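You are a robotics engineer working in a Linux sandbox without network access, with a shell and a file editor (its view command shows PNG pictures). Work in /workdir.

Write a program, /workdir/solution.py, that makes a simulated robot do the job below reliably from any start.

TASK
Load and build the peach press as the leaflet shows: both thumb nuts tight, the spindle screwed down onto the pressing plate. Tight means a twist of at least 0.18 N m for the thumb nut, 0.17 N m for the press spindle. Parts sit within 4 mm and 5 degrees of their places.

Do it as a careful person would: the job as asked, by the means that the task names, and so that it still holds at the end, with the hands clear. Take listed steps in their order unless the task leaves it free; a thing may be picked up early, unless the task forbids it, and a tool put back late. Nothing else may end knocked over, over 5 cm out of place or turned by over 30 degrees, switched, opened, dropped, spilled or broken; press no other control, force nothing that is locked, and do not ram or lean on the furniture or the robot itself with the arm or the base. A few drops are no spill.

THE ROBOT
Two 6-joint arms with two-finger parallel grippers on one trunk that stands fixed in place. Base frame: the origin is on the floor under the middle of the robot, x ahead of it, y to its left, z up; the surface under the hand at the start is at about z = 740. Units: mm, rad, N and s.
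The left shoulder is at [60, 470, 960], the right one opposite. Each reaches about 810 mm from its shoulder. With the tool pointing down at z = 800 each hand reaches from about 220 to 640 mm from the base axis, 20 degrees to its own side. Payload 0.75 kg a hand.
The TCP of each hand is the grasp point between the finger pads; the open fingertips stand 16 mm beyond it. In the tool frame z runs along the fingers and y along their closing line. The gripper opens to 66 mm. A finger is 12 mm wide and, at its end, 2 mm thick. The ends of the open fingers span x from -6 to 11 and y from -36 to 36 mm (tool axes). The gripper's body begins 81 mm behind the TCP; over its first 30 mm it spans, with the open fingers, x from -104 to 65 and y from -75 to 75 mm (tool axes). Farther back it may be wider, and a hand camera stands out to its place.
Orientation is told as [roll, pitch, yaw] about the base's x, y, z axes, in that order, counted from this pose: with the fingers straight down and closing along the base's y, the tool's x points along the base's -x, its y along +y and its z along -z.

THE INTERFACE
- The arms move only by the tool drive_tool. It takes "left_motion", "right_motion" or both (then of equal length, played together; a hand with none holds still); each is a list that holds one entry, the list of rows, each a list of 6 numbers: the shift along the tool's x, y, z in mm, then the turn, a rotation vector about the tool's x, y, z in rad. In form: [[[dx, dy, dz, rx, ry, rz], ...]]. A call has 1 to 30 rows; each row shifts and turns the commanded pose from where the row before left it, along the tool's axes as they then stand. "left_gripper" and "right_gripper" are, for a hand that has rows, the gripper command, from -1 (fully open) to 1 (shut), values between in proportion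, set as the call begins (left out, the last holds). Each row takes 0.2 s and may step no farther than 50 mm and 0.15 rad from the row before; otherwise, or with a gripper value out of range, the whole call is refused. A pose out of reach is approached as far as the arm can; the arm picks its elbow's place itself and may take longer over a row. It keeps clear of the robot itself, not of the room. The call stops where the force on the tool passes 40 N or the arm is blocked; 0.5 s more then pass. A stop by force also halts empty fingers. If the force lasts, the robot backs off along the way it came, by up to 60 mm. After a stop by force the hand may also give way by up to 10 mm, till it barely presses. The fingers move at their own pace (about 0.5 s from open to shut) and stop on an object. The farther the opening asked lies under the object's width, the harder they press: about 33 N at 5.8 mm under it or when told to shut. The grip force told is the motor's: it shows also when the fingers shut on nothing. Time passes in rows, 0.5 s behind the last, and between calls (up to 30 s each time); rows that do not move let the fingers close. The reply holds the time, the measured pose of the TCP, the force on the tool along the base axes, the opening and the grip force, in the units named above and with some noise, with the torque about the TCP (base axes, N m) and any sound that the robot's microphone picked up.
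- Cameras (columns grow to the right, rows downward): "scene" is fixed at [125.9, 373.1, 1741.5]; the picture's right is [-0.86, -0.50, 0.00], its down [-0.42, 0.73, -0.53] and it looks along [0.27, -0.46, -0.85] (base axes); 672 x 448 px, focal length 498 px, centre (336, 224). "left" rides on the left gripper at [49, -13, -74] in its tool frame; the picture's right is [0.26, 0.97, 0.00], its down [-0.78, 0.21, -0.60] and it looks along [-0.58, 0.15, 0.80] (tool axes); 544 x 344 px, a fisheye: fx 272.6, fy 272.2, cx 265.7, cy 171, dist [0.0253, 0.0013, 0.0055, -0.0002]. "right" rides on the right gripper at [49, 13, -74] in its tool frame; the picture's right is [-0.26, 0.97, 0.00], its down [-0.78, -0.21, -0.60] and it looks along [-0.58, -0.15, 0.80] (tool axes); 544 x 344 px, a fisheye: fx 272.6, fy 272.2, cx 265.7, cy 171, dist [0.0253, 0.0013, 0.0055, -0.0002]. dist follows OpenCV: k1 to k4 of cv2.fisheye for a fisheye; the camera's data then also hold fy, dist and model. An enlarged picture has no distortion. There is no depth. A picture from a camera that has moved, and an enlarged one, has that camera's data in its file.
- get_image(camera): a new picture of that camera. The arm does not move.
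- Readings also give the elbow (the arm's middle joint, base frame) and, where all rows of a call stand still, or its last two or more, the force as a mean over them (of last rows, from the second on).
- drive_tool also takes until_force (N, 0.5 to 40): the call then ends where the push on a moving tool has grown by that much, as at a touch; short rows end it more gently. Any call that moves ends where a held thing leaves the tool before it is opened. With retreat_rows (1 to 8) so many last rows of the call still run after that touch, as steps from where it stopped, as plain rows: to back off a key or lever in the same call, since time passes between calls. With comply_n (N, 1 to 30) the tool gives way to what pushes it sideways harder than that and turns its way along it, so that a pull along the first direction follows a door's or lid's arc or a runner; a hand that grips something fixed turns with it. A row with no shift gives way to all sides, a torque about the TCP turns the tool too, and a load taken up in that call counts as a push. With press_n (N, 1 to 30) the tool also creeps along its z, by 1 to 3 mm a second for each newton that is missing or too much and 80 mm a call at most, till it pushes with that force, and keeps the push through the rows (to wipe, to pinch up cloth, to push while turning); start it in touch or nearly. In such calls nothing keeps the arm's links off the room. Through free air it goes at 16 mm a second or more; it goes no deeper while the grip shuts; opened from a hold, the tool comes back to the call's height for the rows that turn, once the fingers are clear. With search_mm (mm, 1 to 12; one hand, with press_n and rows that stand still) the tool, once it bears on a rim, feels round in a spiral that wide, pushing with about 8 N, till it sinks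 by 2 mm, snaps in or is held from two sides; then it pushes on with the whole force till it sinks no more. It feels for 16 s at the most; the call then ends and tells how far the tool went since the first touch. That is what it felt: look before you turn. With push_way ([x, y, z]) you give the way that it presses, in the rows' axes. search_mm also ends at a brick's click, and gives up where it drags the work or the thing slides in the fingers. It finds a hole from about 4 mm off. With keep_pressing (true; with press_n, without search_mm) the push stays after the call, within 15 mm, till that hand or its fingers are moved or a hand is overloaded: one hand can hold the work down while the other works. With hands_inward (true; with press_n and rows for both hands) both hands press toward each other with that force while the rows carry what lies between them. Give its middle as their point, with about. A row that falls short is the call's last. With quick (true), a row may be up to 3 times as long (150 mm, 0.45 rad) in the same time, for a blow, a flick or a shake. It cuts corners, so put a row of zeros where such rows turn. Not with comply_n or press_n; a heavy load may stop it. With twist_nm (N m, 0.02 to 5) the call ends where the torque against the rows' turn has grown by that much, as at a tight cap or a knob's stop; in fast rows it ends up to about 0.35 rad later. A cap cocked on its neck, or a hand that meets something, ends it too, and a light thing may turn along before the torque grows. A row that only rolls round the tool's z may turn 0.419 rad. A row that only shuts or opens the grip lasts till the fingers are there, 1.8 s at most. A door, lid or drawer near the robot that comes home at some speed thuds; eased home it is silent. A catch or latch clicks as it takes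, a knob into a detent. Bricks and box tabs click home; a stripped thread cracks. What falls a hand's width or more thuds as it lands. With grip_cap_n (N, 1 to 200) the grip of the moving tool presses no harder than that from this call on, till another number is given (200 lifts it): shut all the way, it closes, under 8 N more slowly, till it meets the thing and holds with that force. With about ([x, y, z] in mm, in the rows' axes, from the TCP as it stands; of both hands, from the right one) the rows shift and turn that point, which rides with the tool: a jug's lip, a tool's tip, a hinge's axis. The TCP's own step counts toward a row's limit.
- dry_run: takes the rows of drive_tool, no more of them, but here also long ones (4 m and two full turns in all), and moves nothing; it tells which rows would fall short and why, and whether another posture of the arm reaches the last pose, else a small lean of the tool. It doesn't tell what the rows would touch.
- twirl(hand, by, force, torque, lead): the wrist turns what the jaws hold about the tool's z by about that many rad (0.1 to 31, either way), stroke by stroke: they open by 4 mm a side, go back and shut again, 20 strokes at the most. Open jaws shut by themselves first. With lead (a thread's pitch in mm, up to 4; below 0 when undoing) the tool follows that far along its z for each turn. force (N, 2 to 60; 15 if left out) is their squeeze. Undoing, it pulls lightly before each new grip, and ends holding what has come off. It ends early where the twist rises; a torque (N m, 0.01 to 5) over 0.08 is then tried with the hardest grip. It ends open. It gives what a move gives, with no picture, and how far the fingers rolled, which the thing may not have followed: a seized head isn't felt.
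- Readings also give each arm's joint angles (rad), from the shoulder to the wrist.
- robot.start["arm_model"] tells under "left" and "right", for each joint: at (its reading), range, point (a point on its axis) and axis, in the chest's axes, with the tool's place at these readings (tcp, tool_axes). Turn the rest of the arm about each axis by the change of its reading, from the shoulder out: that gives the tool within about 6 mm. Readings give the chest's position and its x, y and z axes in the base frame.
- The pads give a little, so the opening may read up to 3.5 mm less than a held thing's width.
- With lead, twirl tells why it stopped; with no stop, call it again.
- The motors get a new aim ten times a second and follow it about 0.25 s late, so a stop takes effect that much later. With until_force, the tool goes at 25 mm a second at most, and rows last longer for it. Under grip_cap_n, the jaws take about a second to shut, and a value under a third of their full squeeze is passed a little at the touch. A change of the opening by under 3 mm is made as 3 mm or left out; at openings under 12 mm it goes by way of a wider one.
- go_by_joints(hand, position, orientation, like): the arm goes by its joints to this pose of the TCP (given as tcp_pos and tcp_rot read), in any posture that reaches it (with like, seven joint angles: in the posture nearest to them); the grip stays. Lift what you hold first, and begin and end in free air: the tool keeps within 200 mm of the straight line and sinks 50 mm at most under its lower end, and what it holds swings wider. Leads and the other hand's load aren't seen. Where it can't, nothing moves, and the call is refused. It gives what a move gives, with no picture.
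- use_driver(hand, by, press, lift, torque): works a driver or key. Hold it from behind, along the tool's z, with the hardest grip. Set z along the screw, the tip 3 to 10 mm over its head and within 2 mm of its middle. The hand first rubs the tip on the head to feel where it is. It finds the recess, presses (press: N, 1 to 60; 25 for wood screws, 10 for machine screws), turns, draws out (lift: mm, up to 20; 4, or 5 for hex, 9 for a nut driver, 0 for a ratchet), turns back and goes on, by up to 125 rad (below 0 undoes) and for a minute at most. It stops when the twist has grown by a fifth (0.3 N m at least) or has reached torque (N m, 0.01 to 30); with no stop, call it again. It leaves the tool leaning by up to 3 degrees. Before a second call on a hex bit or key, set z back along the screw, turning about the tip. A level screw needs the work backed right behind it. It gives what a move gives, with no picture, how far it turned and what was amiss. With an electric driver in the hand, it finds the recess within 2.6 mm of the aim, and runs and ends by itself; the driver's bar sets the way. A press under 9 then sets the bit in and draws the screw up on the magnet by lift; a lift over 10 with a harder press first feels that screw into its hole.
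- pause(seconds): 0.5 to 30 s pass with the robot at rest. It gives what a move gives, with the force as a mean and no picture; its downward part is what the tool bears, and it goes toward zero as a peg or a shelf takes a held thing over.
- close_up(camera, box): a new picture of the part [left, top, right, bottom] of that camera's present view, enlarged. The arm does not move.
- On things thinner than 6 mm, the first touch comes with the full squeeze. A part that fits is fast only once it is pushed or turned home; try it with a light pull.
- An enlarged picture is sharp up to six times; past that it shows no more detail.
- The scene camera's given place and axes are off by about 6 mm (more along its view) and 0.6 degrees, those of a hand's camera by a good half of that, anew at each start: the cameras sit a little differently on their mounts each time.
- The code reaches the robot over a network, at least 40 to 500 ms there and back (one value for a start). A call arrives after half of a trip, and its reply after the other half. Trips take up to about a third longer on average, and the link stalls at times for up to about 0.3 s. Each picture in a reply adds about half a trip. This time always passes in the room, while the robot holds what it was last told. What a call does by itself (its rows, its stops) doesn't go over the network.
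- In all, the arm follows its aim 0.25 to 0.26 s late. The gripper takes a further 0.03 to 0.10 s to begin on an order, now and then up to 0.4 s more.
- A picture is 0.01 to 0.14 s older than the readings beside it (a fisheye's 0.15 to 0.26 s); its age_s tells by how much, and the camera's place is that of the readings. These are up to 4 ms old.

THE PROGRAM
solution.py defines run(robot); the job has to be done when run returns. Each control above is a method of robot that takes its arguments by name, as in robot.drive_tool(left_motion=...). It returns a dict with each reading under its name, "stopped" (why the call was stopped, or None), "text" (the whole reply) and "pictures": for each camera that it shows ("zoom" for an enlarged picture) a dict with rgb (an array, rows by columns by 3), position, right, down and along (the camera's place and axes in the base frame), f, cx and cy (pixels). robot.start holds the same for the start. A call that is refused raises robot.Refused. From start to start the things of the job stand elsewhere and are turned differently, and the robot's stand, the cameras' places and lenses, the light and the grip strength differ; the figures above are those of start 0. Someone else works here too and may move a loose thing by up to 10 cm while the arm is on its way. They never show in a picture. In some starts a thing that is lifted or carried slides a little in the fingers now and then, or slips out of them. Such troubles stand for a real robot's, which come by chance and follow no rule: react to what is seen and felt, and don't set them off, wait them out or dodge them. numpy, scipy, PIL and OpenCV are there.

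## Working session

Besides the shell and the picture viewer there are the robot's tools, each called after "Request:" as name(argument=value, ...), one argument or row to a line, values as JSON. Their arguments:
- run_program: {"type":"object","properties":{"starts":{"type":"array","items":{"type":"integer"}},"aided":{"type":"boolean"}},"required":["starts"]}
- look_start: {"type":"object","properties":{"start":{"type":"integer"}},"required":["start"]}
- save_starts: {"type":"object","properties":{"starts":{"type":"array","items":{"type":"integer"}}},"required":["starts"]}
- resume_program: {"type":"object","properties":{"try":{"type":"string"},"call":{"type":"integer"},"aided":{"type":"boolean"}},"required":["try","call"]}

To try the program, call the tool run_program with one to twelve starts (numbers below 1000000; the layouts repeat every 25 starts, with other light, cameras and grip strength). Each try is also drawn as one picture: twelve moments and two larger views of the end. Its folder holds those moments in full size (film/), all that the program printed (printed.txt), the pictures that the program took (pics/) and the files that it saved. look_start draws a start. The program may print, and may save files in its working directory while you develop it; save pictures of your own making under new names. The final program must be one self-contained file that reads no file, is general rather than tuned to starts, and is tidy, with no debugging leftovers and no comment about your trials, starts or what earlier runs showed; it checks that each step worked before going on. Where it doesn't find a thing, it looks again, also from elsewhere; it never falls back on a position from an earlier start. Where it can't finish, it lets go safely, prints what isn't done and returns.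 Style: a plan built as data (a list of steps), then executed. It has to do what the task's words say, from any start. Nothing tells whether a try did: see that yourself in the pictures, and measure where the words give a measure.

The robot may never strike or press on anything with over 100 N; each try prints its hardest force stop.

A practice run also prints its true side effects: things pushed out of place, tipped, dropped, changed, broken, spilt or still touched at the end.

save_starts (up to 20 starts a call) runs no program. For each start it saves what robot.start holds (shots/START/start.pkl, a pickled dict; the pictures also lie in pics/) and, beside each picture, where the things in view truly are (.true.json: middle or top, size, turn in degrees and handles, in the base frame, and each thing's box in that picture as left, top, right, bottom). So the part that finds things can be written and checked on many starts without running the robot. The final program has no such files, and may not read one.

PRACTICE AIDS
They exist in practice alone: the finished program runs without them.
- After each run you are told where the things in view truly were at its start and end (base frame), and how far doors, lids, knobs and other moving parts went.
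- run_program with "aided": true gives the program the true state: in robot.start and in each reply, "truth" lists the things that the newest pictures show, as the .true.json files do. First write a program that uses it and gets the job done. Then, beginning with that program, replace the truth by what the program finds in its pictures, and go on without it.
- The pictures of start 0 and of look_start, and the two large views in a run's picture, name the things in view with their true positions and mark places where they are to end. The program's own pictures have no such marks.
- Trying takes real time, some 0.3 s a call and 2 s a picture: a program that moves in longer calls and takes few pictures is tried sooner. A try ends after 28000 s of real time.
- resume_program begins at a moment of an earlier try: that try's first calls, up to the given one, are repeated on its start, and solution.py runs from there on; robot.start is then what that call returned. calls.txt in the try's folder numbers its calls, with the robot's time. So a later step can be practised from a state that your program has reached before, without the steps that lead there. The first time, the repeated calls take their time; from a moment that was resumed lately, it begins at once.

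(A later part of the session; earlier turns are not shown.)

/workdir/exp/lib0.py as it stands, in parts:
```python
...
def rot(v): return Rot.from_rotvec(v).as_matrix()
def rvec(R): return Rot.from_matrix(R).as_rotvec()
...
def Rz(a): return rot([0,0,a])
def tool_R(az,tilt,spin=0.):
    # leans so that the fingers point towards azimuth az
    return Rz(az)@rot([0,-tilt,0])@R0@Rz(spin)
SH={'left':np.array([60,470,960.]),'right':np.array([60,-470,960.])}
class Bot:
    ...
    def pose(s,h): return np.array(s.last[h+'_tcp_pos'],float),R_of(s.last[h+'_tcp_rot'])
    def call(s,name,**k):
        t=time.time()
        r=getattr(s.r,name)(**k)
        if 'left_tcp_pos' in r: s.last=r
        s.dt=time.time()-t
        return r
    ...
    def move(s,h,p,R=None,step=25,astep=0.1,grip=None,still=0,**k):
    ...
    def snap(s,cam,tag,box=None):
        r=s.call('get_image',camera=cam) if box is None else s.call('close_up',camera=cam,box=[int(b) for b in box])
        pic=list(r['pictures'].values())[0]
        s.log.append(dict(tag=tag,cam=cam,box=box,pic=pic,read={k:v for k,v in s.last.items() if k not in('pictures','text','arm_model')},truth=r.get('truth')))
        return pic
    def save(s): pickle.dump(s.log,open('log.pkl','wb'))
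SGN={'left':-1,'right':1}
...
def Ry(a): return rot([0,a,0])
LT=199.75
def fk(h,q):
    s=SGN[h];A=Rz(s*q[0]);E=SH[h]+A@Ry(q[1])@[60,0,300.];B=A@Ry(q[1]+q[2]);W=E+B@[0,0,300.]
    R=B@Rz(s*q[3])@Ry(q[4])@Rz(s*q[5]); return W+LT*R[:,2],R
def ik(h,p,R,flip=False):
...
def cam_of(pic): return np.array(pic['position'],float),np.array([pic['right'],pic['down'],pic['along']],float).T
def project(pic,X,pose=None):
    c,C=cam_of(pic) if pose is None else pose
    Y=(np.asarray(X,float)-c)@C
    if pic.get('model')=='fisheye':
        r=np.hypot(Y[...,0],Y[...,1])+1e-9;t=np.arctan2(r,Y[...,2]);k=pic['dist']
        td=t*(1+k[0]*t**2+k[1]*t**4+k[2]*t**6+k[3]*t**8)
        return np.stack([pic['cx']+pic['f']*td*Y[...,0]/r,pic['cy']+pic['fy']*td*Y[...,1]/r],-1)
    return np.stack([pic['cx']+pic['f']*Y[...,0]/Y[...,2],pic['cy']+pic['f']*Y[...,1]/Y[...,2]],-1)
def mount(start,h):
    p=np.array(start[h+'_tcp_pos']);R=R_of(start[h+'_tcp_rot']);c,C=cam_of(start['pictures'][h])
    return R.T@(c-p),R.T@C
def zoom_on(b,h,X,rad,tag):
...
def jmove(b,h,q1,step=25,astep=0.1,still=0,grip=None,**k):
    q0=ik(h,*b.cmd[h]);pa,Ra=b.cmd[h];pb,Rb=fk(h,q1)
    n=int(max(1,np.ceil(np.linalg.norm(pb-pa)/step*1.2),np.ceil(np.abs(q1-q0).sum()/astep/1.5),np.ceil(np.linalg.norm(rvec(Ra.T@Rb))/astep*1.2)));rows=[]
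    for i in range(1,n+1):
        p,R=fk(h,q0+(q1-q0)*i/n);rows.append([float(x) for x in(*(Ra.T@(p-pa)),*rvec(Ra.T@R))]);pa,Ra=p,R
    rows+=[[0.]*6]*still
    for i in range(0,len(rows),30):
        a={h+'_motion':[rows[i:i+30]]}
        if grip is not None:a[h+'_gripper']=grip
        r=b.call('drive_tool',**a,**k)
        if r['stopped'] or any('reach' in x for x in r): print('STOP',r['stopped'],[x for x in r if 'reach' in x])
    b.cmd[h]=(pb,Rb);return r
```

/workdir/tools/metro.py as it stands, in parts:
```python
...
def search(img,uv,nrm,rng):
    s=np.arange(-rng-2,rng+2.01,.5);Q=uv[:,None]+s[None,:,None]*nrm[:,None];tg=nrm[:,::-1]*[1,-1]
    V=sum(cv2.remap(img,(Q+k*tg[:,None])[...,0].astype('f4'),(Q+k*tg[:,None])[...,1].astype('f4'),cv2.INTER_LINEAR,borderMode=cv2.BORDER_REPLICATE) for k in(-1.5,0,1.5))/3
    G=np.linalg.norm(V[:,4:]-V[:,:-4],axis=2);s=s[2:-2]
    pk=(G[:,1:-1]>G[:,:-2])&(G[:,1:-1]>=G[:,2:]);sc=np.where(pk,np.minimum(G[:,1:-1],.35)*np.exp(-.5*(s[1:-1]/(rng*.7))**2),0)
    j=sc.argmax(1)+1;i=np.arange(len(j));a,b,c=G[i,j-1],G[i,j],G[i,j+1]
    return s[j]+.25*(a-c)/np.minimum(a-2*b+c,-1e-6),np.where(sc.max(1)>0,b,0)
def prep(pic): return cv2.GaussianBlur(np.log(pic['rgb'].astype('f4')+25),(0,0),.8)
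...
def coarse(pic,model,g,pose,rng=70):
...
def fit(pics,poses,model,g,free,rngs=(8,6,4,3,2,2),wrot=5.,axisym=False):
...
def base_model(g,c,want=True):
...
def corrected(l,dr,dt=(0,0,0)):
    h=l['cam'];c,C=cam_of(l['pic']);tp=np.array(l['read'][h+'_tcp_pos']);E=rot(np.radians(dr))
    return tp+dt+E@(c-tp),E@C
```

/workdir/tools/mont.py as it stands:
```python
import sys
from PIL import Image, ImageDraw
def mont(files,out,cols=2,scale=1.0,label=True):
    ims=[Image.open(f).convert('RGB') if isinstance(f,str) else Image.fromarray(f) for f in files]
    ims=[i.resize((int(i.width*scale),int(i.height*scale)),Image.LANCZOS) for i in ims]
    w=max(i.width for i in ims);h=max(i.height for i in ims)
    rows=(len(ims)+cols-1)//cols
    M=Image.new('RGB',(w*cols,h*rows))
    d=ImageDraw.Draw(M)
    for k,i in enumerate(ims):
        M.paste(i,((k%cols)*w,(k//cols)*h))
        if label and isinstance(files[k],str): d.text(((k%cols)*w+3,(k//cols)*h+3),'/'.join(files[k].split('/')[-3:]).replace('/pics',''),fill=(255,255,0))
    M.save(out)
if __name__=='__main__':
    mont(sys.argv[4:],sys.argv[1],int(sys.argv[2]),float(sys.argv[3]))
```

Request:
run_program(
  starts=[0],
  aided=true,
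)

```text
start 0: the program ran to its end; ended at 169 s after 132 calls; force stops 0; side effects: none; picture: runs/006_start0/film.png
truly, at the start (base frame, mm): press base middle [418.0, -176.0, 811.0], turned 6.0 degrees; juice pan middle [427.0, 89.0, 753.0], turned -103.0 degrees; drain plate middle [681.0, 151.0, 764.0], turned -122.0 degrees; press sleeve middle [486.0, 281.0, 773.0], turned 105.0 degrees; peach ring middle [375.0, -426.0, 752.0], turned -87.0 degrees; divider plate middle [725.0, 224.0, 762.0], turned -122.0 degrees; peach ring middle [379.0, -502.0, 752.0], turned -87.0 degrees; pressing plate middle [636.0, 79.0, 779.0], turned -122.0 degrees; cross bar middle [523.0, -391.0, 752.0], turned 16.0 degrees; thumb nut middle [508.0, -296.0, 748.0], turned 1.0 degrees; press spindle middle [729.0, -533.0, 756.0], turned 26.0 degrees; fruit dish middle [377.0, -464.0, 744.0], turned -87.0 degrees; spindle rest middle [593.0, -490.0, 760.0], turned -95.0 degrees; plate board middle [681.0, 151.0, 750.0], turned -122.0 degrees
truly, at the end (base frame, mm): press base middle [418.0, -138.0, 811.0], turned -10.0 degrees; juice pan middle [427.0, 89.0, 753.0], turned -103.0 degrees; drain plate middle [681.0, 151.0, 764.0], turned -122.0 degrees; press sleeve middle [486.0, 281.0, 773.0], turned 105.0 degrees; peach ring middle [375.0, -426.0, 752.0], turned -87.0 degrees; divider plate middle [725.0, 224.0, 762.0], turned -122.0 degrees; peach ring middle [379.0, -502.0, 752.0], turned -87.0 degrees; pressing plate middle [636.0, 79.0, 779.0], turned -122.0 degrees; cross bar middle [523.0, -391.0, 752.0], turned 16.0 degrees; thumb nut middle [657.0, -182.0, 748.0], turned 39.0 degrees; thumb nut middle [508.0, -296.0, 748.0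], turned 1.0 degrees; press spindle middle [729.0, -533.0, 756.0], turned 26.0 degrees; spindle rest middle [593.0, -490.0, 760.0], turned -95.0 degrees; fruit dish middle [377.0, -464.0, 744.0], turned -87.0 degrees
right t=133.2 pos [ 338.9 -186.4  849.8] dev [-2.1 -3.4 -0.2] rotdev [-0.19  0.21 -0.06] F [2.4, 1.7, 3.3] T [-0.2, 0.17, 0.01] open 33.0 gf 0.1 dt 1.0
right t=135.0 pos [ 338.5 -185.6  849.1] dev [-2.5 -2.6 -0.9] rotdev [-0.2   0.27 -0.06] F [-3.2, -1.8, 2.9] T [0.41, -0.22, -0.03] open 15.6 gf 32.8 dt 1.3
right t=136.4 pos [ 338.7 -185.   848.8] dev [ -5.3 -12.   -1.2] rotdev [-1.38  1.25 -0.62] F [-17.6, -21.1, 11.6] T [0.43, -0.07, -0.1] open 16.0 gf 33.2 dt 1.1
right t=137.8 pos [ 342.3 -179.5  845.2] dev [ -4.7 -16.5  -4.8] rotdev [-2.16  1.52 -0.49] F [-16.2, -23.9, 10.0] T [0.38, -0.05, -0.03] open 16.2 gf 32.6 dt 1.1
right t=139.2 pos [ 345.1 -167.8  841.9] dev [ -4.9 -14.8  -8.1] rotdev [-2.05  1.53 -0.32] F [-12.1, -18.4, 3.7] T [0.2, 0.07, 0.1] open 16.2 gf 33.0 dt 1.1
right t=140.6 pos [ 347.2 -156.3  840.4] dev [ -5.8 -13.3  -9.6] rotdev [-2.13  1.69  0.09] F [-14.4, -17.8, 1.7] T [0.25, 0.04, 0.09] open 16.2 gf 32.7 dt 1.1
right t=142.0 pos [ 347.9 -144.2  840. ] dev [ -8.1 -11.2 -10. ] rotdev [-1.96  1.82 -0.2 ] F [-15.3, -18.2, 1.1] T [0.35, -0.02, -0.02] open 16.2 gf 33.4 dt 1.5
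right t=143.4 pos [ 349.8 -133.5  839.6] dev [ -9.2 -10.5 -10.4] rotdev [-2.03  1.93 -0.42] F [-14.3, -17.7, -0.9] T [0.35, -0.01, -0.02] open 16.2 gf 32.7 dt 1.3
right t=144.8 pos [ 362.9 -123.6  841.7] dev [  0.9 -10.6  -8.3] rotdev [-1.54  0.43 -0.34] F [-3.6, -10.7, -0.4] T [0.12, 0.13, 0.1] open 0.0 gf 26.0 dt 1.2
STOPPED stopped in row 1 (right hand): the held thing left the tool; the commanded pose is now the measured one
right t=145.9 pos [ 363.1 -123.6  841.7] dev [0. 0. 0.] rotdev [0. 0. 0.] F [2.5, 2.7, 0.6] T [-0.13, 0.2, 0.02] open 0.0 gf 26.0 dt 0.8
right t=147.6 pos [ 361.9 -123.8  836.8] dev [-1.2 -0.2 -4.9] rotdev [-0.64  0.63 -0.23] F [3.9, 5.0, -1.5] T [-0.13, 0.08, 0.0] open 50.0 gf 0.1 dt 0.8
```

```bash
cd /workdir && python3 -c "import matplotlib; print(matplotlib.__version__)"; python3 - <<'EOF'
exec(open('tools/metro.py').read())
np.set_printoptions(precision=2,suppress=True,linewidth=200)
rec=pickle.load(open('runs/006_start0/rec.pkl','rb'))
q0=None
for i,r in enumerate(rec):
    if r['tag']=='go':q0=r['qc'];print('q',q0)
    if i<50 and (r['tag']!='pause' or rec[i+1]['tag']!='pause') or i>50 and i%3==0: print(r['tag'],np.degrees(r['qc']-q0)[:3],'dev',np.degrees(r['qm']-r['qc']))
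L=pickle.load(open('runs/006_start0/log.pkl','rb'))
mont([np.uint8(255*(l['pic']['rgb']/255.)**.5) for l in L if l['tag']=='fing'][::2],'tmp/m.png',3,1.2)
EOF
```

```text
q [0.14 0.51 1.37 0.   1.26 0.04]
go [0. 0. 0.] dev [ 0.2   0.14  0.95 -0.05  0.24  0.27]
step [0.2 0.5 0.3] dev [-0.09  0.3   0.52 -0.11 -0.11 -0.06]
step [0.4 1.  0.6] dev [-0.04  0.33  0.26  0.03 -0.21 -0.12]
step [0.6 1.5 0.9] dev [-0.17  0.49 -0.06  0.02  0.04 -0.24]
step [0.8 2.  1.2] dev [-0.    0.53 -0.29 -0.11 -0.15 -0.04]
step [1.  2.5 1.5] dev [-0.1   0.43 -0.32 -0.14 -0.17 -0.25]
pause [1.  2.5 1.5] dev [-0.02  0.51  0.06 -0.11 -0.23 -0.24]
step [0.87 2.19 1.31] dev [ 0.09  0.87  0.21  0.02  0.12 -0.19]
step [0.75 1.88 1.12] dev [ 0.01  1.16  0.15  0.11  0.18 -0.2 ]
step [0.62 1.56 0.94] dev [ 0.1   1.56  0.18 -0.01  0.32 -0.04]
step [0.5  1.25 0.75] dev [ 0.05  1.76  0.3   0.2   0.29 -0.17]
step [0.38 0.94 0.56] dev [ 0.11  2.12  0.28 -0.12  0.47 -0.03]
step [0.25 0.63 0.37] dev [ 0.13  2.4   0.25 -0.01  0.62 -0.01]
step [0.13 0.31 0.19] dev [ 0.14  2.69  0.4  -0.03  0.47  0.05]
step [0. 0. 0.] dev [ 0.1   2.78  0.4   0.05  0.55 -0.04]
step [-0.13 -0.31 -0.19] dev [ 0.03  2.41  0.55  0.12  0.25 -0.03]
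step [-0.25 -0.62 -0.38] dev [0.1  2.39 0.68 0.09 0.08 0.15]
step [-0.37 -0.94 -0.56] dev [0.04 2.4  0.73 0.13 0.07 0.18]
step [-0.5  -1.25 -0.75] dev [0.07 2.36 0.71 0.23 0.13 0.15]
step [-0.63 -1.56 -0.94] dev [-0.01  2.51  0.81  0.33  0.21 -0.32]
step [-0.75 -1.88 -1.12] dev [ 0.07  2.66  0.58  0.02  0.3  -0.27]
step [-0.87 -2.19 -1.31] dev [-0.04  2.75  0.26  0.13  0.46 -0.26]
step [-1.  -2.5 -1.5] dev [-0.05  2.79  0.29  0.31  0.43 -0.29]
pause [-1.  -2.5 -1.5] dev [-0.1   2.54  0.03  0.24  0.33 -0.31]
step [-0.87 -2.19 -1.31] dev [-0.14  2.22 -0.2  -0.01  0.26 -0.32]
step [-0.75 -1.88 -1.12] dev [-0.2   1.87 -0.26 -0.02  0.15 -0.41]
step [-0.63 -1.56 -0.94] dev [-0.14  1.63  0.01 -0.15 -0.09  0.05]
step [-0.5  -1.25 -0.75] dev [-0.22  1.2   0.07  0.03 -0.19 -0.13]
step [-0.37 -0.94 -0.56] dev [-0.35  0.93 -0.14  0.03 -0.11 -0.3 ]
step [-0.25 -0.62 -0.38] dev [-0.14  0.62 -0.05 -0.08  0.01 -0.09]
step [-0.13 -0.31 -0.19] dev [-0.05  0.36  0.21 -0.18 -0.1  -0.01]
step [0. 0. 0.] dev [-0.09  0.14  0.33 -0.23 -0.23 -0.08]
step [0.13 0.31 0.19] dev [-0.17  0.1   0.51 -0.09 -0.43 -0.18]
step [0.25 0.63 0.37] dev [-0.05  0.3   0.19 -0.18 -0.42 -0.01]
step [0.38 0.94 0.56] dev [-0.08  0.72  0.14 -0.1   0.12 -0.1 ]
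step [0.5  1.25 0.75] dev [-0.04  0.48 -0.12 -0.22  0.12 -0.19]
step [0.62 1.56 0.94] dev [ 0.05  0.46 -0.35 -0.29  0.07  0.29]
step [0.75 1.88 1.12] dev [-0.09  0.4  -0.07 -0.07 -0.1   0.1 ]
step [0.87 2.19 1.31] dev [-0.12  0.35 -0.15 -0.16 -0.2   0.05]
step [1.  2.5 1.5] dev [-0.23  0.41  0.03  0.08 -0.28 -0.05]
pause [1.  2.5 1.5] dev [-0.22  0.64  0.24  0.11 -0.38 -0.05]
q [-0.15  0.07  2.13  0.    0.95 -0.25]
step [0.2 0.5 0.3] dev [-0.2   1.31 -0.18  0.03 -0.13 -0.33]
step [0.8 2.  1.2] dev [-0.28  0.13 -0.13  0.   -0.36 -0.21]
pause [1.  2.5 1.5] dev [-0.26  0.27 -0.17  0.08 -0.17 -0.38]
step [0.87 2.19 1.31] dev [-0.07  0.61  0.13  0.14  0.03 -0.21]
step [0.5  1.25 0.75] dev [ 0.21  1.56  0.57 -0.02  0.12  0.32]
step [0.12 0.31 0.19] dev [0.08 1.75 0.62 0.11 0.25 0.31]
step [-0.25 -0.63 -0.37] dev [-0.2   1.81  0.65  0.24  0.33 -0.58]
step [-0.62 -1.56 -0.94] dev [ 0.21  1.98  0.62 -0.12  0.12  0.19]
step [-1.  -2.5 -1.5] dev [-0.04  1.71  0.67  0.05 -0.1  -0.04]
pause [-1.  -2.5 -1.5] dev [-0.03  1.55  0.57  0.01 -0.14  0.01]
step [-0.75 -1.88 -1.13] dev [-0.05  0.89  0.09 -0.16 -0.11  0.05]
step [-0.37 -0.94 -0.56] dev [-0.11  0.2  -0.06 -0.02 -0.14 -0.16]
step [0. 0. 0.] dev [-0.24 -0.19  0.28 -0.1  -0.23 -0.18]
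step [0.37 0.94 0.56] dev [-0.19  0.11  0.05 -0.29 -0.24 -0.4 ]
step [0.75 1.88 1.13] dev [-0.09 -0.04  0.22 -0.41 -0.45  0.08]
pause [1.  2.5 1.5] dev [-0.04 -0.21  0.22 -0.21 -0.33 -0.23]
pause [1.  2.5 1.5] dev [-0.04 -0.19  0.36 -0.26 -0.31 -0.2 ]Traceback (most recent call last):
  File "<string>", line 1, in <module>
    import matplotlib; print(matplotlib.__version__)
    ^^^^^^^^^^^^^^^^^
ModuleNotFoundError: No module named 'matplotlib'
```

View /workdir/tmp/m.png

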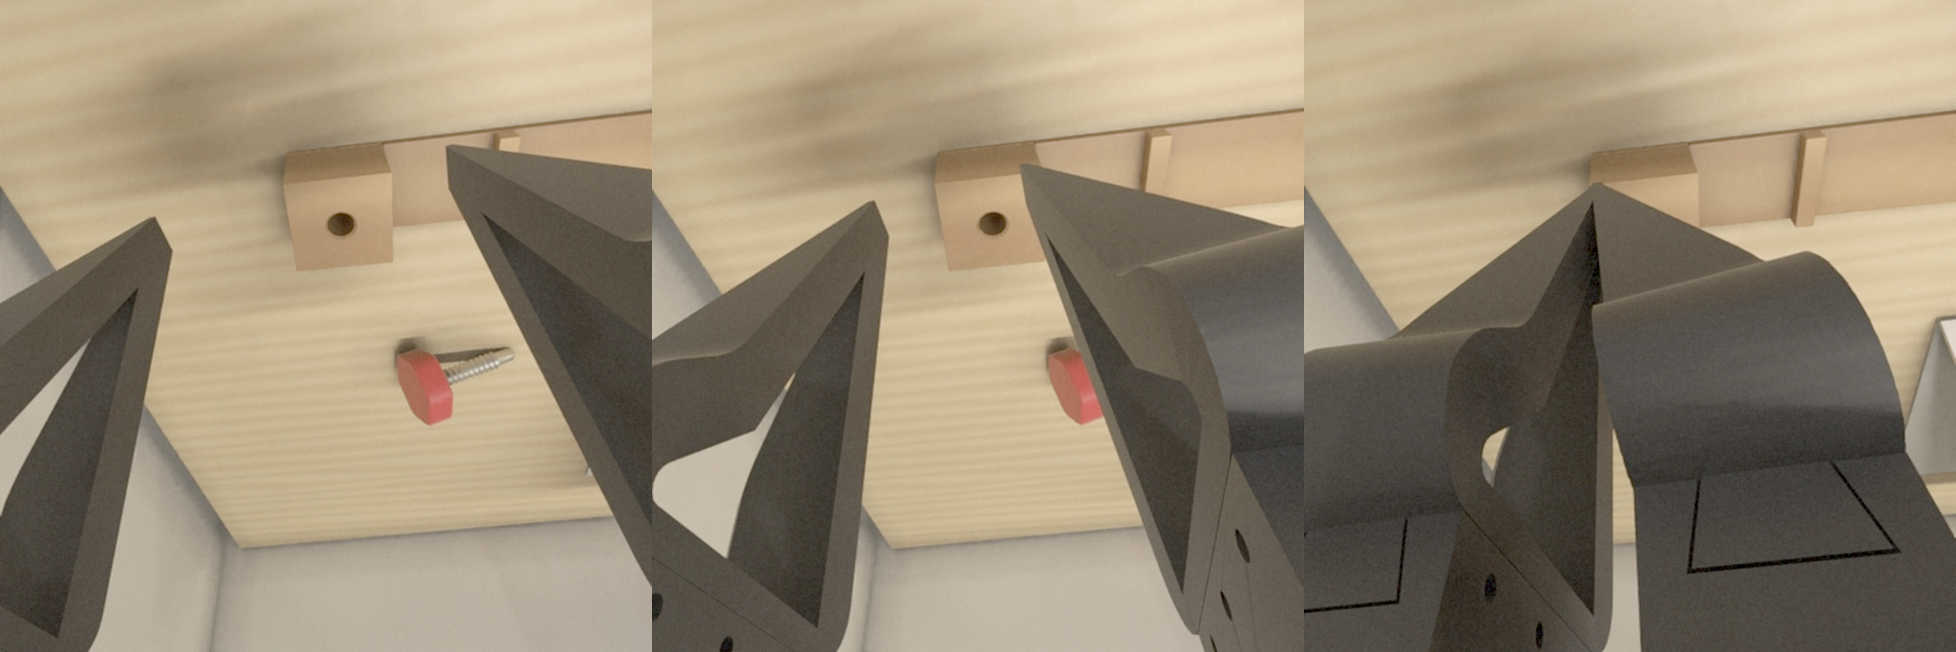

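```bash
cd /workdir && cat > exp/e5.py <<'EOF'
def run(robot):
    b=Bot(robot);rng=np.random.default_rng(1)
    T={}
    for t in robot.start['truth']: T.setdefault(t['name'],t)
    X=np.array(T['press base']['centre']);pickle.dump(robot.start['truth'],open('truth.pkl','wb'))
    rec=[]
    def note(h,tag): rec.append(dict(h=h,tag=tag,t=b.last['t'],qc=ik(h,*b.cmd[h]),qm=ik(h,*b.pose(h)),F=b.last[h+'_ft_force'],T=b.last[h+'_ft_torque']))
    park={'left':np.array([-0.1,-0.3,1.7,0,1.7,0]),'right':np.array([-0.1,-0.3,1.7,0,1.7,0])}
    for h in SH: jmove(b,h,park[h])
    zoom_on(b,'scene',X,130,'press base')
    for h in SH:
        b.snap(h,'fing',[150,70,400,220])
        n=0
        while n<26:
            p=np.array([rng.uniform(250,600),-SGN[h]*rng.uniform(-100,450),rng.uniform(930,1020)]);az=np.arctan2(*(p-SH[h])[[1,0]])
            R=tool_R(az+rng.uniform(-1,1),rng.uniform(-0.1,0.9),rng.uniform(-2.5,2.5));q=ik(h,p,R)
            if q is None or q[4]<0.3 or q[2]<0.5 or abs(q[3])>1.5: continue
            m,M=mount(robot.start,h);Y=(X-p-R@m)@(R@M);u=Y[:2]/Y[2]
            if Y[2]<170 or abs(u[0])>.55 or not -.45<u[1]<-.1: continue
            q0=ik(h,*b.cmd[h]);path=[fk(h,q0+(q-q0)*t) for t in np.linspace(0,1,12)]
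            pts=np.array([[0,0,16],[-120,0,-95],[0,78,-72],[0,-78,-72]])
            W=np.vstack([pp+pts@RR.T for pp,RR in path])
            if W[:,2].min()<905 or W[:,0].max()>650: continue
            jmove(b,h,q,step=40,astep=0.12,still=3);note(h,'cal');zoom_on(b,h,X,140,'press base');b.log[-1]['dq']=q-q0;n+=1
        jmove(b,h,park[h])
    h='right'
    q=ik(h,np.array([520,-380,900.]),tool_R(0.1,0));jmove(b,h,q);note(h,'go')
    for j,(pre,inc) in enumerate([(1,.06),(3,.1),(1.5,.08),(1,.1),(1,.1),(1,.15)]):
        q=q.copy();q[j]+=np.radians(pre);jmove(b,h,q,still=2);note(h,'pre%d'%j)
        for i in range(10):
            q=q.copy();q[j]+=np.radians(inc);jmove(b,h,q,still=1);note(h,'st%d'%j)
    for i in range(6):
        b.move(h,[520,-380,925],tool_R(0.1,0),still=1);note(h,'up');b.move(h,[520+i*.3,-380,900],step=10,still=2);note(h,'down')
    pickle.dump(rec,open('rec.pkl','wb'))
    b.save()
EOF
cat exp/lib0.py exp/e5.py > solution.py
```

```text
(no output)
```

Request:
run_program(
  starts=[2,5,13],
  aided=true,
)

```text
start 2: the program crashed; ended at 85 s after 33 calls; force stops 0; side effects: none; picture: runs/007_start2/film.png
truly, at the start (base frame, mm): press base middle [379.0, -16.0, 811.0], turned 135.0 degrees; juice pan middle [249.0, 397.0, 753.0], turned -165.0 degrees; drain plate middle [566.0, 297.0, 764.0], turned -66.0 degrees; press sleeve middle [402.0, 361.0, 773.0], turned -64.0 degrees; peach ring middle [301.0, -212.0, 752.0], turned -106.0 degrees; divider plate middle [531.0, 374.0, 762.0], turned -66.0 degrees; peach ring middle [280.0, -285.0, 752.0], turned -106.0 degrees; pressing plate middle [601.0, 219.0, 779.0], turned -66.0 degrees; cross bar middle [564.0, -2.0, 748.0], turned 69.0 degrees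; thumb nut middle [395.0, -460.0, 748.0], turned 73.0 degrees; thumb nut middle [596.0, -243.0, 748.0], turned 31.0 degrees; press spindle middle [423.0, -357.0, 756.0], turned 98.0 degrees; spindle rest middle [507.0, -310.0, 760.0], turned -90.0 degrees; fruit dish middle [291.0, -249.0, 744.0], turned -106.0 degrees; plate board middle [566.0, 297.0, 750.0], turned -66.0 degrees
truly, at the end (base frame, mm): press base middle [379.0, -16.0, 811.0], turned 135.0 degrees; juice pan middle [249.0, 397.0, 753.0], turned -165.0 degrees; drain plate middle [566.0, 297.0, 764.0], turned -66.0 degrees; press sleeve middle [402.0, 361.0, 773.0], turned -64.0 degrees; peach ring middle [301.0, -212.0, 752.0], turned -106.0 degrees; divider plate middle [531.0, 374.0, 762.0], turned -66.0 degrees; peach ring middle [280.0, -285.0, 752.0], turned -106.0 degrees; pressing plate middle [601.0, 219.0, 779.0], turned -66.0 degrees; cross bar middle [564.0, -2.0, 748.0], turned 69.0 degrees; thumb nut middle [395.0, -460.0, 748.0], turned 73.0 degrees; thumb nut middle [596.0, -243.0, 748.0], turned 31.0 degrees; press spindle middle [423.0, -357.0, 756.0], turned 98.0 degrees; plate board middle [566.0, 297.0, 750.0], turned -66.0 degrees; spindle rest middle [507.0, -310.0, 760.0], turned -90.0 degrees
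Traceback (most recent call last):
  File "solution.py", line 134, in run
    jmove(b,h,q,step=40,astep=0.12,still=3);note(h,'cal');zoom_on(b,h,X,140,'press base');b.log[-1]['dq']=q-q0;n+=1
    ~~~~~^^^^^^^^^^^^^^^^^^^^^^^^^^^^^^^^^^
  File "solution.py", line 108, in jmove
    r=b.call('drive_tool',**a,**k)
  File "solution.py", line 20, in call
    r=getattr(s.r,name)(**k)
Refused: row 10 steps farther than a row can; nothing moved

start 5: the program ran to its end; ended at 442 s after 208 calls; force stops 0; side effects: none; picture: runs/007_start5/film.png
truly, at the start (base frame, mm): press base middle [355.0, -33.0, 811.0], turned 40.0 degrees; juice pan middle [307.0, 171.0, 753.0], turned -99.0 degrees; drain plate middle [503.0, 281.0, 764.0], turned -99.0 degrees; press sleeve middle [326.0, 341.0, 773.0], turned -24.0 degrees; peach ring middle [318.0, -326.0, 752.0], turned -125.0 degrees; divider plate middle [516.0, 365.0, 762.0], turned -99.0 degrees; peach ring middle [275.0, -389.0, 752.0], turned -125.0 degrees; pressing plate middle [489.0, 197.0, 779.0], turned -99.0 degrees; cross bar middle [420.0, -260.0, 748.0], turned -96.0 degrees; thumb nut middle [418.0, -408.0, 748.0], turned 101.0 degrees; thumb nut middle [561.0, -22.0, 748.0], turned 170.0 degrees; press spindle middle [657.0, -333.0, 756.0], turned 176.0 degrees; spindle rest middle [507.0, -310.0, 760.0], turned -90.0 degrees; fruit dish middle [296.0, -358.0, 744.0], turned -125.0 degrees; plate board middle [503.0, 281.0, 750.0], turned -99.0 degrees; leaflet middle [713.0, 75.0, 873.0], turned -91.0 degrees
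truly, at the end (base frame, mm): press base middle [355.0, -33.0, 811.0], turned 40.0 degrees; juice pan middle [307.0, 171.0, 753.0], turned -99.0 degrees; drain plate middle [503.0, 281.0, 764.0], turned -99.0 degrees; press sleeve middle [326.0, 341.0, 773.0], turned -24.0 degrees; peach ring middle [318.0, -326.0, 752.0], turned -125.0 degrees; divider plate middle [516.0, 365.0, 762.0], turned -99.0 degrees; peach ring middle [275.0, -389.0, 752.0], turned -125.0 degrees; pressing plate middle [489.0, 197.0, 779.0], turned -99.0 degrees; cross bar middle [420.0, -260.0, 748.0], turned -96.0 degrees; thumb nut middle [418.0, -408.0, 748.0], turned 101.0 degrees; thumb nut middle [561.0, -22.0, 748.0], turned 170.0 degrees; press spindle middle [657.0, -333.0, 756.0], turned 176.0 degrees; spindle rest middle [507.0, -310.0, 760.0], turned -90.0 degrees; fruit dish middle [296.0, -358.0, 744.0], turned -125.0 degrees

start 13: the program crashed; ended at 212 s after 78 calls; force stops 0; side effects: none; picture: runs/007_start13/film.png
truly, at the start (base frame, mm): press base middle [402.0, 21.0, 811.0], turned -167.0 degrees; juice pan middle [375.0, 265.0, 753.0], turned 115.0 degrees; drain plate middle [579.0, 219.0, 764.0], turned -86.0 degrees; press sleeve middle [381.0, 401.0, 773.0], turned -90.0 degrees; peach ring middle [306.0, -286.0, 752.0], turned -95.0 degrees; divider plate middle [574.0, 304.0, 762.0], turned -86.0 degrees; peach ring middle [300.0, -362.0, 752.0], turned -95.0 degrees; pressing plate middle [585.0, 135.0, 779.0], turned -86.0 degrees; cross bar middle [624.0, -294.0, 758.0], turned 159.0 degrees; thumb nut middle [508.0, -108.0, 748.0], turned 40.0 degrees; thumb nut middle [461.0, -290.0, 748.0], turned -56.0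 degrees; press spindle middle [308.0, -488.0, 756.0], turned -32.0 degrees; plate board middle [579.0, 219.0, 750.0], turned -86.0 degrees; fruit dish middle [303.0, -324.0, 744.0], turned -95.0 degrees
truly, at the end (base frame, mm): press base middle [402.0, 21.0, 811.0], turned -167.0 degrees; juice pan middle [375.0, 265.0, 753.0], turned 115.0 degrees; drain plate middle [579.0, 219.0, 764.0], turned -86.0 degrees; press sleeve middle [381.0, 401.0, 773.0], turned -90.0 degrees; peach ring middle [306.0, -286.0, 752.0], turned -95.0 degrees; divider plate middle [574.0, 304.0, 762.0], turned -86.0 degrees; peach ring middle [300.0, -362.0, 752.0], turned -95.0 degrees; pressing plate middle [585.0, 135.0, 779.0], turned -86.0 degrees; cross bar middle [624.0, -294.0, 758.0], turned 159.0 degrees; thumb nut middle [508.0, -108.0, 748.0], turned 40.0 degrees; thumb nut middle [461.0, -290.0, 748.0], turned -56.0 degrees; press spindle middle [308.0, -488.0, 756.0], turned -32.0 degrees; fruit dish middle [303.0, -324.0, 744.0], turned -95.0 degrees; spindle rest middle [603.0, -241.0, 760.0], turned -84.0 degrees
Traceback (most recent call last):
  File "solution.py", line 134, in run
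    jmove(b,h,q,step=40,astep=0.12,still=3);note(h,'cal');zoom_on(b,h,X,140,'press base');b.log[-1]['dq']=q-q0;n+=1
    ~~~~~^^^^^^^^^^^^^^^^^^^^^^^^^^^^^^^^^^
  File "solution.py", line 108, in jmove
    r=b.call('drive_tool',**a,**k)
  File "solution.py", line 20, in call
    r=getattr(s.r,name)(**k)
Refused: row 1 steps farther than a row can; nothing moved
```

```bash
ls /workdir/runs
```

```text
002_start0
003_start0
004_start0
005_start0
006_start0
007_start13
007_start2
007_start5
```

```bash
cd /workdir && python3 - <<'EOF'
s=open('exp/lib0.py').read()
s=s.replace(""";rows=[]
    for i in range(1,n+1):
        p,R=fk""",""";rows=[]
    while True:
        F=[fk(h,q0+(q1-q0)*i/n) for i in range(n+1)]
        if all(np.linalg.norm(u[0]-v[0])<step*1.1 and np.linalg.norm(rvec(u[1].T@v[1]))<astep*1.1 for u,v in zip(F,F[1:])):break
        n+=1+n//8
    for i in range(1,n+1):
        p,R=fk""")
open('exp/lib0.py','w').write(s)
EOF
cat > tools/cal1.py <<'EOF'
exec(open('/workdir/tools/metro.py').read())
d=sys.argv[1]
L=pickle.load(open(d+'/log.pkl','rb'));T=[t for t in pickle.load(open(d+'/truth.pkl','rb')) if t['name']=='press base'][0]
g=dict(w=65,h=17.3,rr=48.7,rr2=48.7,dr=5,xp=78,rp=7.85,zs=115,rs=3.9,zt=142.8,ch=1)
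p=np.array([*T['centre'][:2],740.]);R=Rz(np.radians(T['yaw']))
out=[];corr={};ims=[]
import io,contextlib
for l in L:
    if l['tag']!='press base':continue
    h=l['cam'];best=None
    for dr in ([corr[h]] if h in corr else [[a,b,0] for a in(-3,0,3) for b in(-3,0,3)] if h!='scene' else [None]):
        c,C=cam_of(l['pic']) if h=='scene' else corrected(l,dr)
        ps=coarse(l['pic'],base_model,g,(R.T@(c-p),R.T@C),60)
        with contextlib.redirect_stdout(io.StringIO()): _,(ps,)=fit([l['pic']],[ps],base_model,g,[],rngs=(10,6,4,3,2,2),wrot=1)
        P,Tg,vis=base_model(g,ps[0]);uv=project(l['pic'],P[vis],ps);t=project(l['pic'],P[vis]+.1*Tg[vis],ps)-uv;n=t[:,::-1]*[-1,1];n/=np.linalg.norm(n,axis=1)[:,None]
        dd,st=search(prep(l['pic']),uv,n,3);sc=np.mean((np.abs(dd)<.8)&(st>.05))
        if best is None or sc>best[0]:best=(sc,ps)
        if sc>.6:break
    sc,ps=best;ct=p+R@ps[0];Ct=R@ps[1]
    if sc>.5 and h!='scene':corr[h]=np.degrees(rvec(Ct@cam_of(l['pic'])[1].T))
    out.append(dict(h=h,sc=sc,true=(ct,Ct),given=cam_of(l['pic']),read=l['read'],dq=l.get('dq')))
pickle.dump(out,open(d+'/cal.pkl','wb'));print([round(o['sc'],2) for o in out])
EOF
time python3 tools/cal1.py runs/007_start5 | sed 's/np.float64//g'; python3 - <<'EOF'
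exec(open('/workdir/tools/metro.py').read())
np.set_printoptions(precision=2,suppress=True,linewidth=200)
rec=pickle.load(open('/workdir/runs/007_start5/rec.pkl','rb'))
for j in range(6):
    rr=[r for r in rec if r['tag'] in('pre%d'%j,'st%d'%j)]
    Q=np.degrees(np.array([r['qm']-rr[0]['qm'] for r in rr]))
    print(j,'own',Q[:,j],'others final',Q[-1],'dev',np.degrees(rr[-1]['qm']-rr[-1]['qc']))
for r in rec:
    if r['tag'] in('up','down'): print(r['tag'],fk('right',r['qm'])[0]-fk('right',r['qc'])[0],np.degrees(r['qm']-r['qc']))
EOF
```

```text
[(0.74), (0.78), (0.75), (0.58), (0.62), (0.8), (0.65), (0.57), (0.68), (0.39), (0.83), (0.62), (0.79), (0.67), (0.46), (0.43), (0.67), (0.69), (0.67), (0.62), (0.75), (0.72), (0.54), (0.72), (0.7), (0.69), (0.77), (0.78), (0.62), (0.65), (0.73), (0.69), (0.58), (0.75), (0.78), (0.73), (0.68), (0.8), (0.75), (0.75), (0.75), (0.76), (0.58), (0.67), (0.67), (0.64), (0.69), (0.72), (0.81), (0.63), (0.77), (0.78), (0.6)]
0 own [0.   0.25 0.26 0.29 0.3  0.41 0.41 0.56 0.52 0.67 0.67] others final [ 0.67  0.17 -0.23  0.11 -0.06  0.01] dev [-0.16 -0.24  0.12 -0.03 -0.16  0.08]
1 own [0.   0.04 0.26 0.27 0.5  0.53 0.61 0.64 0.67 0.71 0.72] others final [ 0.06  0.72  0.13 -0.06 -0.27  0.08] dev [ 0.04 -0.64  0.15 -0.1  -0.28  0.18]
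2 own [0.   0.12 0.11 0.28 0.31 0.57 0.62 0.71 0.72 0.88 0.95] others final [ 0.05  0.22  0.95 -0.01 -0.13  0.1 ] dev [ 0.09 -0.28 -0.11 -0.1  -0.38  0.27]
3 own [0.   0.01 0.01 0.02 0.02 0.02 0.51 0.51 0.52 0.51 0.52] others final [-0.05  0.17 -0.22  0.52  0.35 -0.23] dev [ 0.1  -0.07 -0.34 -0.53  0.08  0.19]
4 own [0.   0.04 0.78 0.81 0.81 0.86 0.83 0.89 0.84 0.97 1.06] others final [-0.02  0.18 -0.03  0.04  1.06 -0.13] dev [ 0.09  0.09 -0.29 -0.18 -0.32 -0.02]
5 own [0.   0.44 0.43 0.63 0.63 0.62 0.79 0.9  0.92 1.22 1.46] others final [ 0.    0.1  -0.17  0.08  0.33  1.46] dev [ 0.14  0.24 -0.52 -0.18  0.25 -0.08]
up [ -2.4   0.7 -16.8] [ 0.18  1.91  0.24 -0.08 -0.13  0.54]
down [ 1.2  1.1 -0.1] [ 0.14  0.38 -0.62 -0.1   0.42  0.52]
up [ -1.8   0.  -16.9] [ 0.08  2.    0.11 -0.09 -0.09  0.44]
down [ 0.9  0.6 -0.7] [ 0.14  0.36 -0.45 -0.22  0.29  0.56]
up [ -2.6   0.2 -16.3] [ 0.16  1.91  0.15 -0.19  0.09  0.56]
down [1.9 1.4 2.8] [ 0.17  0.22 -0.93 -0.12  0.72  0.55]
up [ -0.8   0.7 -13.8] [ 0.15  1.87 -0.3  -0.11  0.23  0.52]
down [2.1 1.6 3.1] [ 0.19  0.17 -0.91 -0.13  0.64  0.47]
up [ -1.9   0.7 -14.8] [ 0.21  1.89 -0.12 -0.2   0.27  0.61]
down [2.3 1.6 4.1] [ 0.19  0.07 -0.94 -0.14  0.66  0.47]
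up [ -1.7   0.6 -14.3] [ 0.18  1.81 -0.1  -0.15  0.2   0.56]
down [2.6 2.1 5.3] [ 0.25  0.03 -1.12 -0.15  0.82  0.53]
real	0m40.969s
user	0m37.126s
sys	0m3.375s
```

```bash
cd /workdir && cat > tools/cal2.py <<'EOF'
exec(open('/workdir/tools/metro.py').read())
np.set_printoptions(precision=2,suppress=True,linewidth=200)
def grav(h,q):
    p,R=fk(h,q);W=p-LT*R[:,2]-SH[h];a=SGN[h]*q[0];u=np.array([np.cos(a),np.sin(a),0]);E=(Ry(q[1])@[60,0,300.])[0];t=R[:,2]@u
    return E/300,(W@u-E)/300,t
for d in sys.argv[1:]:
  out=pickle.load(open(d+'/cal.pkl','rb'))
  for h in SH:
    O=[o for o in out if o['h']==h and o['sc']>.55]
    m0=np.array([48.7,13.2*SGN[h],-74.5]);M0=np.array([[-.256*SGN[h],.9667,0],[-.776,-.2055*SGN[h],-.596],[-.5765,-.1527*SGN[h],.8027]]).T;u,_,v=np.linalg.svd(M0);M0=u@v
    Q=[];
    for o in O:
        c,C=o['given'];u,_,v=np.linalg.svd(C);R=u@v@M0.T;Q.append(ik(h,c-R@m0,R))
    O=[o for o,q in zip(O,Q) if q is not None];Q=[q for q in Q if q is not None]
    def res(x,mode):
        r=[]
        for o,q in zip(O,Q):
            e,f,t=grav(h,q);dq=np.radians(x[:6])
            if mode>=1:dq=dq+np.radians([0,x[15]*(e+.5*f),x[16]*(f+.3*t),0,x[17]*t,0])
            if mode>=2:dq=dq+np.radians(x[18:24])*np.sign(o['dq'])
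            p,R=fk(h,q+dq);c=p+R@(m0+x[6:9]);C=R@rot(np.radians(x[9:12]))@M0
            if mode>=3:G=rot(np.radians(x[24:27]));c=p+G@(c-p);C=G@C
            ct,Ct=o['true'];r.append(np.r_[(c-ct-[x[12],x[13],0]),np.degrees(rvec(C@Ct.T)-[0,0,np.radians(x[14])])*5])
        return np.r_[np.concatenate(r),x*.02,x[12:15]*1.]
    for mode in range(4):
        s=least_squares(res,np.zeros(27),args=(mode,),loss='soft_l1');r=s.fun[:6*len(O)].reshape(-1,6)
        print(d[-7:],h,mode,'rms',np.sqrt((r**2).mean(0))/[1,1,1,5,5,5],'dq',s.x[:6],'mount',s.x[6:12],'\n      base',s.x[12:15],'grav',s.x[15:18],'lash',s.x[18:24],s.x[24:])
EOF
python3 tools/cal2.py runs/007_start5
cat > exp/e6.py <<'EOF'
def run(robot):
    b=Bot(robot);h='right';np.set_printoptions(precision=2,suppress=True,linewidth=200)
    def show(tag):
        print(tag,b.last['t'],b.pose(h)[0]-b.cmd[h][0],np.degrees(ik(h,*b.pose(h))-ik(h,*b.cmd[h])),b.last[h+'_ft_force'],b.last[h+'_ft_torque'])
    jmove(b,h,ik(h,np.array([520,-380,900.]),tool_R(0.1,0)));show('go')
    for i in range(12): b.call('pause',seconds=.5 if i<5 else 3);show('pause')
    for i in range(10): b.move(h,b.cmd[h][0],still=4);show('zero')
    for i in range(10): b.move(h,b.cmd[h][0]+[0,0,.05*(-1)**i],still=0);show('tiny')
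EOF
cat exp/lib0.py exp/e6.py > solution.py
```

```text
_start5 left 0 rms [0.54 0.35 0.84 0.12 0.09 0.06] dq [ 0.29  0.31 -0.12 -0.45  0.98  1.07] mount [-5.24 -2.23  2.71 -0.1   0.03  2.02] 
      base [-3.69  0.44 -0.19] grav [0. 0. 0.] lash [0. 0. 0. 0. 0. 0.] [0. 0. 0.]
_start5 left 1 rms [0.53 0.38 0.8  0.12 0.09 0.06] dq [ 0.27  0.38 -1.15 -0.46  1.03  1.08] mount [-5.23 -2.21  2.73 -0.1   0.03  1.99] 
      base [-3.48  0.45 -0.14] grav [-0.07  0.95 -0.14] lash [0. 0. 0. 0. 0. 0.] [0. 0. 0.]
_start5 left 2 rms [0.54 0.33 0.74 0.13 0.09 0.06] dq [ 0.27  0.37 -1.26 -0.47  1.06  1.07] mount [-5.24 -2.17  2.83 -0.11  0.03  1.97] 
      base [-3.37  0.34 -0.14] grav [-0.04  1.02 -0.15] lash [ 0.    0.02  0.04 -0.01  0.02  0.01] [0. 0. 0.]
_start5 left 3 rms [0.61 0.33 0.7  0.11 0.1  0.04] dq [ 0.06  0.46 -1.01 -0.17  0.98  1.22] mount [-5.16 -2.17  3.62 -0.09 -0.01  1.8 ] 
      base [-1.81 -0.04 -0.27] grav [-0.09  0.64 -0.  ] lash [-0.    0.03  0.05 -0.01  0.02 -0.01] [ 0.36 -0.26 -0.7 ]
_start5 right 0 rms [0.43 0.75 0.94 0.15 0.06 0.07] dq [ 0.24  0.29 -0.43 -1.57  0.56 -2.18] mount [-0.15 -2.22  3.76  0.2   0.01 -0.34] 
      base [ 3.   -1.99  0.09] grav [0. 0. 0.] lash [0. 0. 0. 0. 0. 0.] [0. 0. 0.]
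_start5 right 1 rms [0.4  0.75 0.92 0.15 0.06 0.07] dq [ 0.25  0.22 -0.9  -1.58  0.55 -2.17] mount [-0.12 -2.19  3.8   0.2   0.02 -0.34] 
      base [ 2.89 -1.99  0.08] grav [0.05 0.47 0.06] lash [0. 0. 0. 0. 0. 0.] [0. 0. 0.]
_start5 right 2 rms [0.41 0.75 0.91 0.15 0.07 0.06] dq [ 0.26  0.2  -1.17 -1.59  0.54 -2.16] mount [-0.11 -2.16  3.88  0.19  0.03 -0.35] 
      base [ 2.86 -1.91  0.1 ] grav [0.07 0.72 0.15] lash [ 0.01  0.01  0.03 -0.03  0.03  0.02] [0. 0. 0.]
_start5 right 3 rms [0.46 0.76 0.9  0.15 0.06 0.06] dq [ 0.4   0.16 -1.08 -1.62  0.51 -2.3 ] mount [-0.05 -2.43  4.05  0.2   0.02 -0.25] 
      base [ 1.86 -1.04 -0.54] grav [0.08 0.65 0.18] lash [ 0.01  0.01  0.02 -0.03  0.03  0.02] [ 0.01  0.06 -0.82]
```

Request:
run_program(
  starts=[5],
  aided=true,
)

```text
start 5: the program ran to its end; ended at 60 s after 33 calls; force stops 0; side effects: none; picture: runs/008_start5/film.png
truly, at the start (base frame, mm): press base middle [355.0, -33.0, 811.0], turned 40.0 degrees; juice pan middle [307.0, 171.0, 753.0], turned -99.0 degrees; drain plate middle [503.0, 281.0, 764.0], turned -99.0 degrees; press sleeve middle [326.0, 341.0, 773.0], turned -24.0 degrees; peach ring middle [318.0, -326.0, 752.0], turned -125.0 degrees; divider plate middle [516.0, 365.0, 762.0], turned -99.0 degrees; peach ring middle [275.0, -389.0, 752.0], turned -125.0 degrees; pressing plate middle [489.0, 197.0, 779.0], turned -99.0 degrees; cross bar middle [420.0, -260.0, 748.0], turned -96.0 degrees; thumb nut middle [418.0, -408.0, 748.0], turned 101.0 degrees; thumb nut middle [561.0, -22.0, 748.0], turned 170.0 degrees; press spindle middle [657.0, -333.0, 756.0], turned 176.0 degrees; spindle rest middle [507.0, -310.0, 760.0], turned -90.0 degrees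; fruit dish middle [296.0, -358.0, 744.0], turned -125.0 degrees; plate board middle [503.0, 281.0, 750.0], turned -99.0 degrees; leaflet middle [713.0, 75.0, 873.0], turned -91.0 degrees
truly, at the end (base frame, mm): press base middle [355.0, -33.0, 811.0], turned 40.0 degrees; juice pan middle [307.0, 171.0, 753.0], turned -99.0 degrees; drain plate middle [503.0, 281.0, 764.0], turned -99.0 degrees; press sleeve middle [326.0, 341.0, 773.0], turned -24.0 degrees; peach ring middle [318.0, -326.0, 752.0], turned -125.0 degrees; divider plate middle [516.0, 365.0, 762.0], turned -99.0 degrees; peach ring middle [275.0, -389.0, 752.0], turned -125.0 degrees; pressing plate middle [489.0, 197.0, 779.0], turned -99.0 degrees; cross bar middle [420.0, -260.0, 748.0], turned -96.0 degrees; thumb nut middle [418.0, -408.0, 748.0], turned 101.0 degrees; thumb nut middle [561.0, -22.0, 748.0], turned 170.0 degrees; press spindle middle [657.0, -333.0, 756.0], turned 176.0 degrees; spindle rest middle [507.0, -310.0, 760.0], turned -90.0 degrees; fruit dish middle [296.0, -358.0, 744.0], turned -125.0 degrees; plate board middle [503.0, 281.0, 750.0], turned -99.0 degrees; leaflet middle [713.0, 75.0, 873.0], turned -91.0 degrees
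[-0.03, 0.0, 0.0]
pause 23.1 [ 0.3 -1.2  3. ] [-0.2  -0.12 -0.41  0.13  0.63  0.1 ] [-4.1, -0.3, 0.3] [-0.04, -0.02, -0.01]
pause 26.8 [ 0.5 -1.3  2.8] [-0.22 -0.07 -0.44  0.13  0.62  0.08] [-3.4, 0.2, 1.0] [-0.04, -0.01, -0.05]
pause 30.4 [ 0.5 -1.4  2.6] [-0.23 -0.06 -0.42  0.13  0.59  0.07] [-1.7, 0.4, 1.4] [-0.01, -0.02, 0.0]
pause 34.2 [ 0.4 -1.3  2.2] [-0.22 -0.05 -0.36  0.13  0.51  0.08] [-2.2, -0.1, 1.0] [-0.02, 0.0, 0.0]
zero 35.9 [ 0.4 -1.4  2.1] [-0.23 -0.05 -0.34  0.13  0.5   0.07] [-2.0, 0.7, -0.6] [-0.02, 0.06, -0.01]
zero 37.6 [ 0.4 -1.4  2. ] [-0.23 -0.04 -0.33  0.13  0.48  0.07] [-1.6, 0.5, 0.9] [-0.04, 0.01, -0.02]
zero 39.3 [ 0.4 -1.4  1.9] [-0.23  0.   -0.39  0.14  0.55  0.06] [-1.9, -1.0, 0.3] [-0.02, -0.02, 0.03]
zero 41.0 [ 0.4 -1.4  1.8] [-0.23  0.01 -0.38  0.14  0.53  0.06] [-0.8, -1.2, 0.4] [0.02, -0.01, 0.0]
zero 42.7 [ 0.4 -1.4  1.7] [-0.23  0.01 -0.37  0.14  0.51  0.06] [-0.4, -0.9, 1.1] [-0.02, -0.02, 0.0]
zero 44.4 [ 0.6 -1.5  1.5] [-0.25  0.06 -0.4   0.14  0.5   0.05] [-1.8, 0.4, 0.5] [-0.03, 0.0, -0.02]
zero 46.0 [ 0.6 -1.5  1.4] [-0.25  0.07 -0.39  0.14  0.49  0.05] [-1.5, -1.1, 0.9] [0.0, 0.0, -0.01]
zero 47.8 [ 0.6 -1.5  1.3] [-0.25  0.07 -0.38  0.14  0.47  0.05] [-1.6, 0.1, 0.0] [-0.02, -0.03, -0.04]
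zero 49.5 [ 0.6 -1.5  1.2] [-0.25  0.08 -0.38  0.14  0.46  0.05] [-1.7, 0.0, 0.9] [-0.01, 0.0, 0.0]
zero 51.1 [ 0.6 -1.5  1.1] [-0.25  0.09 -0.37  0.14  0.44  0.05] [-0.6, -0.1, 0.4] [0.0, 0.0, -0.04]
tiny 52.0 [ 0.6  -1.5   1.05] [-0.25  0.09 -0.36  0.14  0.43  0.05] [-1.1, -0.1, 1.0] [-0.02, 0.03, 0.0]
tiny 52.9 [ 0.6 -1.5  1. ] [-0.25  0.09 -0.36  0.14  0.42  0.05] [-1.5, 0.2, 0.9] [-0.03, -0.01, -0.04]
tiny 53.9 [ 0.6  -1.5   0.95] [-0.25  0.1  -0.35  0.14  0.42  0.05] [-1.7, 0.3, -0.8] [-0.03, 0.0, -0.01]
tiny 54.7 [ 0.6 -1.5  1. ] [-0.23  0.17 -0.49  0.09  0.6   0.08] [0.1, 0.3, 0.2] [0.02, 0.0, -0.03]
tiny 55.7 [ 0.7  -1.6   0.75] [-0.24  0.2  -0.49  0.09  0.57  0.07] [-1.9, -0.1, 0.5] [0.01, -0.02, 0.0]
tiny 56.6 [ 0.6 -1.6  0.8] [-0.24  0.18 -0.46  0.09  0.56  0.07] [-1.3, -1.4, 0.5] [0.0, 0.01, -0.02]
tiny 57.5 [ 0.6  -1.6   0.65] [-0.24  0.19 -0.45  0.09  0.54  0.07] [-1.8, 0.4, 0.7] [-0.04, -0.03, -0.04]
tiny 58.4 [ 0.6 -1.6  0.7] [-0.24  0.19 -0.45  0.09  0.55  0.07] [-0.5, -0.6, 0.8] [-0.01, 0.01, -0.01]
tiny 59.3 [ 0.6  -1.6   0.55] [-0.24  0.2  -0.44  0.09  0.52  0.07] [-0.8, -1.1, 0.9] [0.01, -0.01, 0.01]
tiny 60.2 [ 0.6 -1.6  0.6] [-0.24  0.19 -0.44  0.09  0.53  0.07] [-0.3, -0.1, 1.6] [-0.03, -0.01, 0.0]
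```

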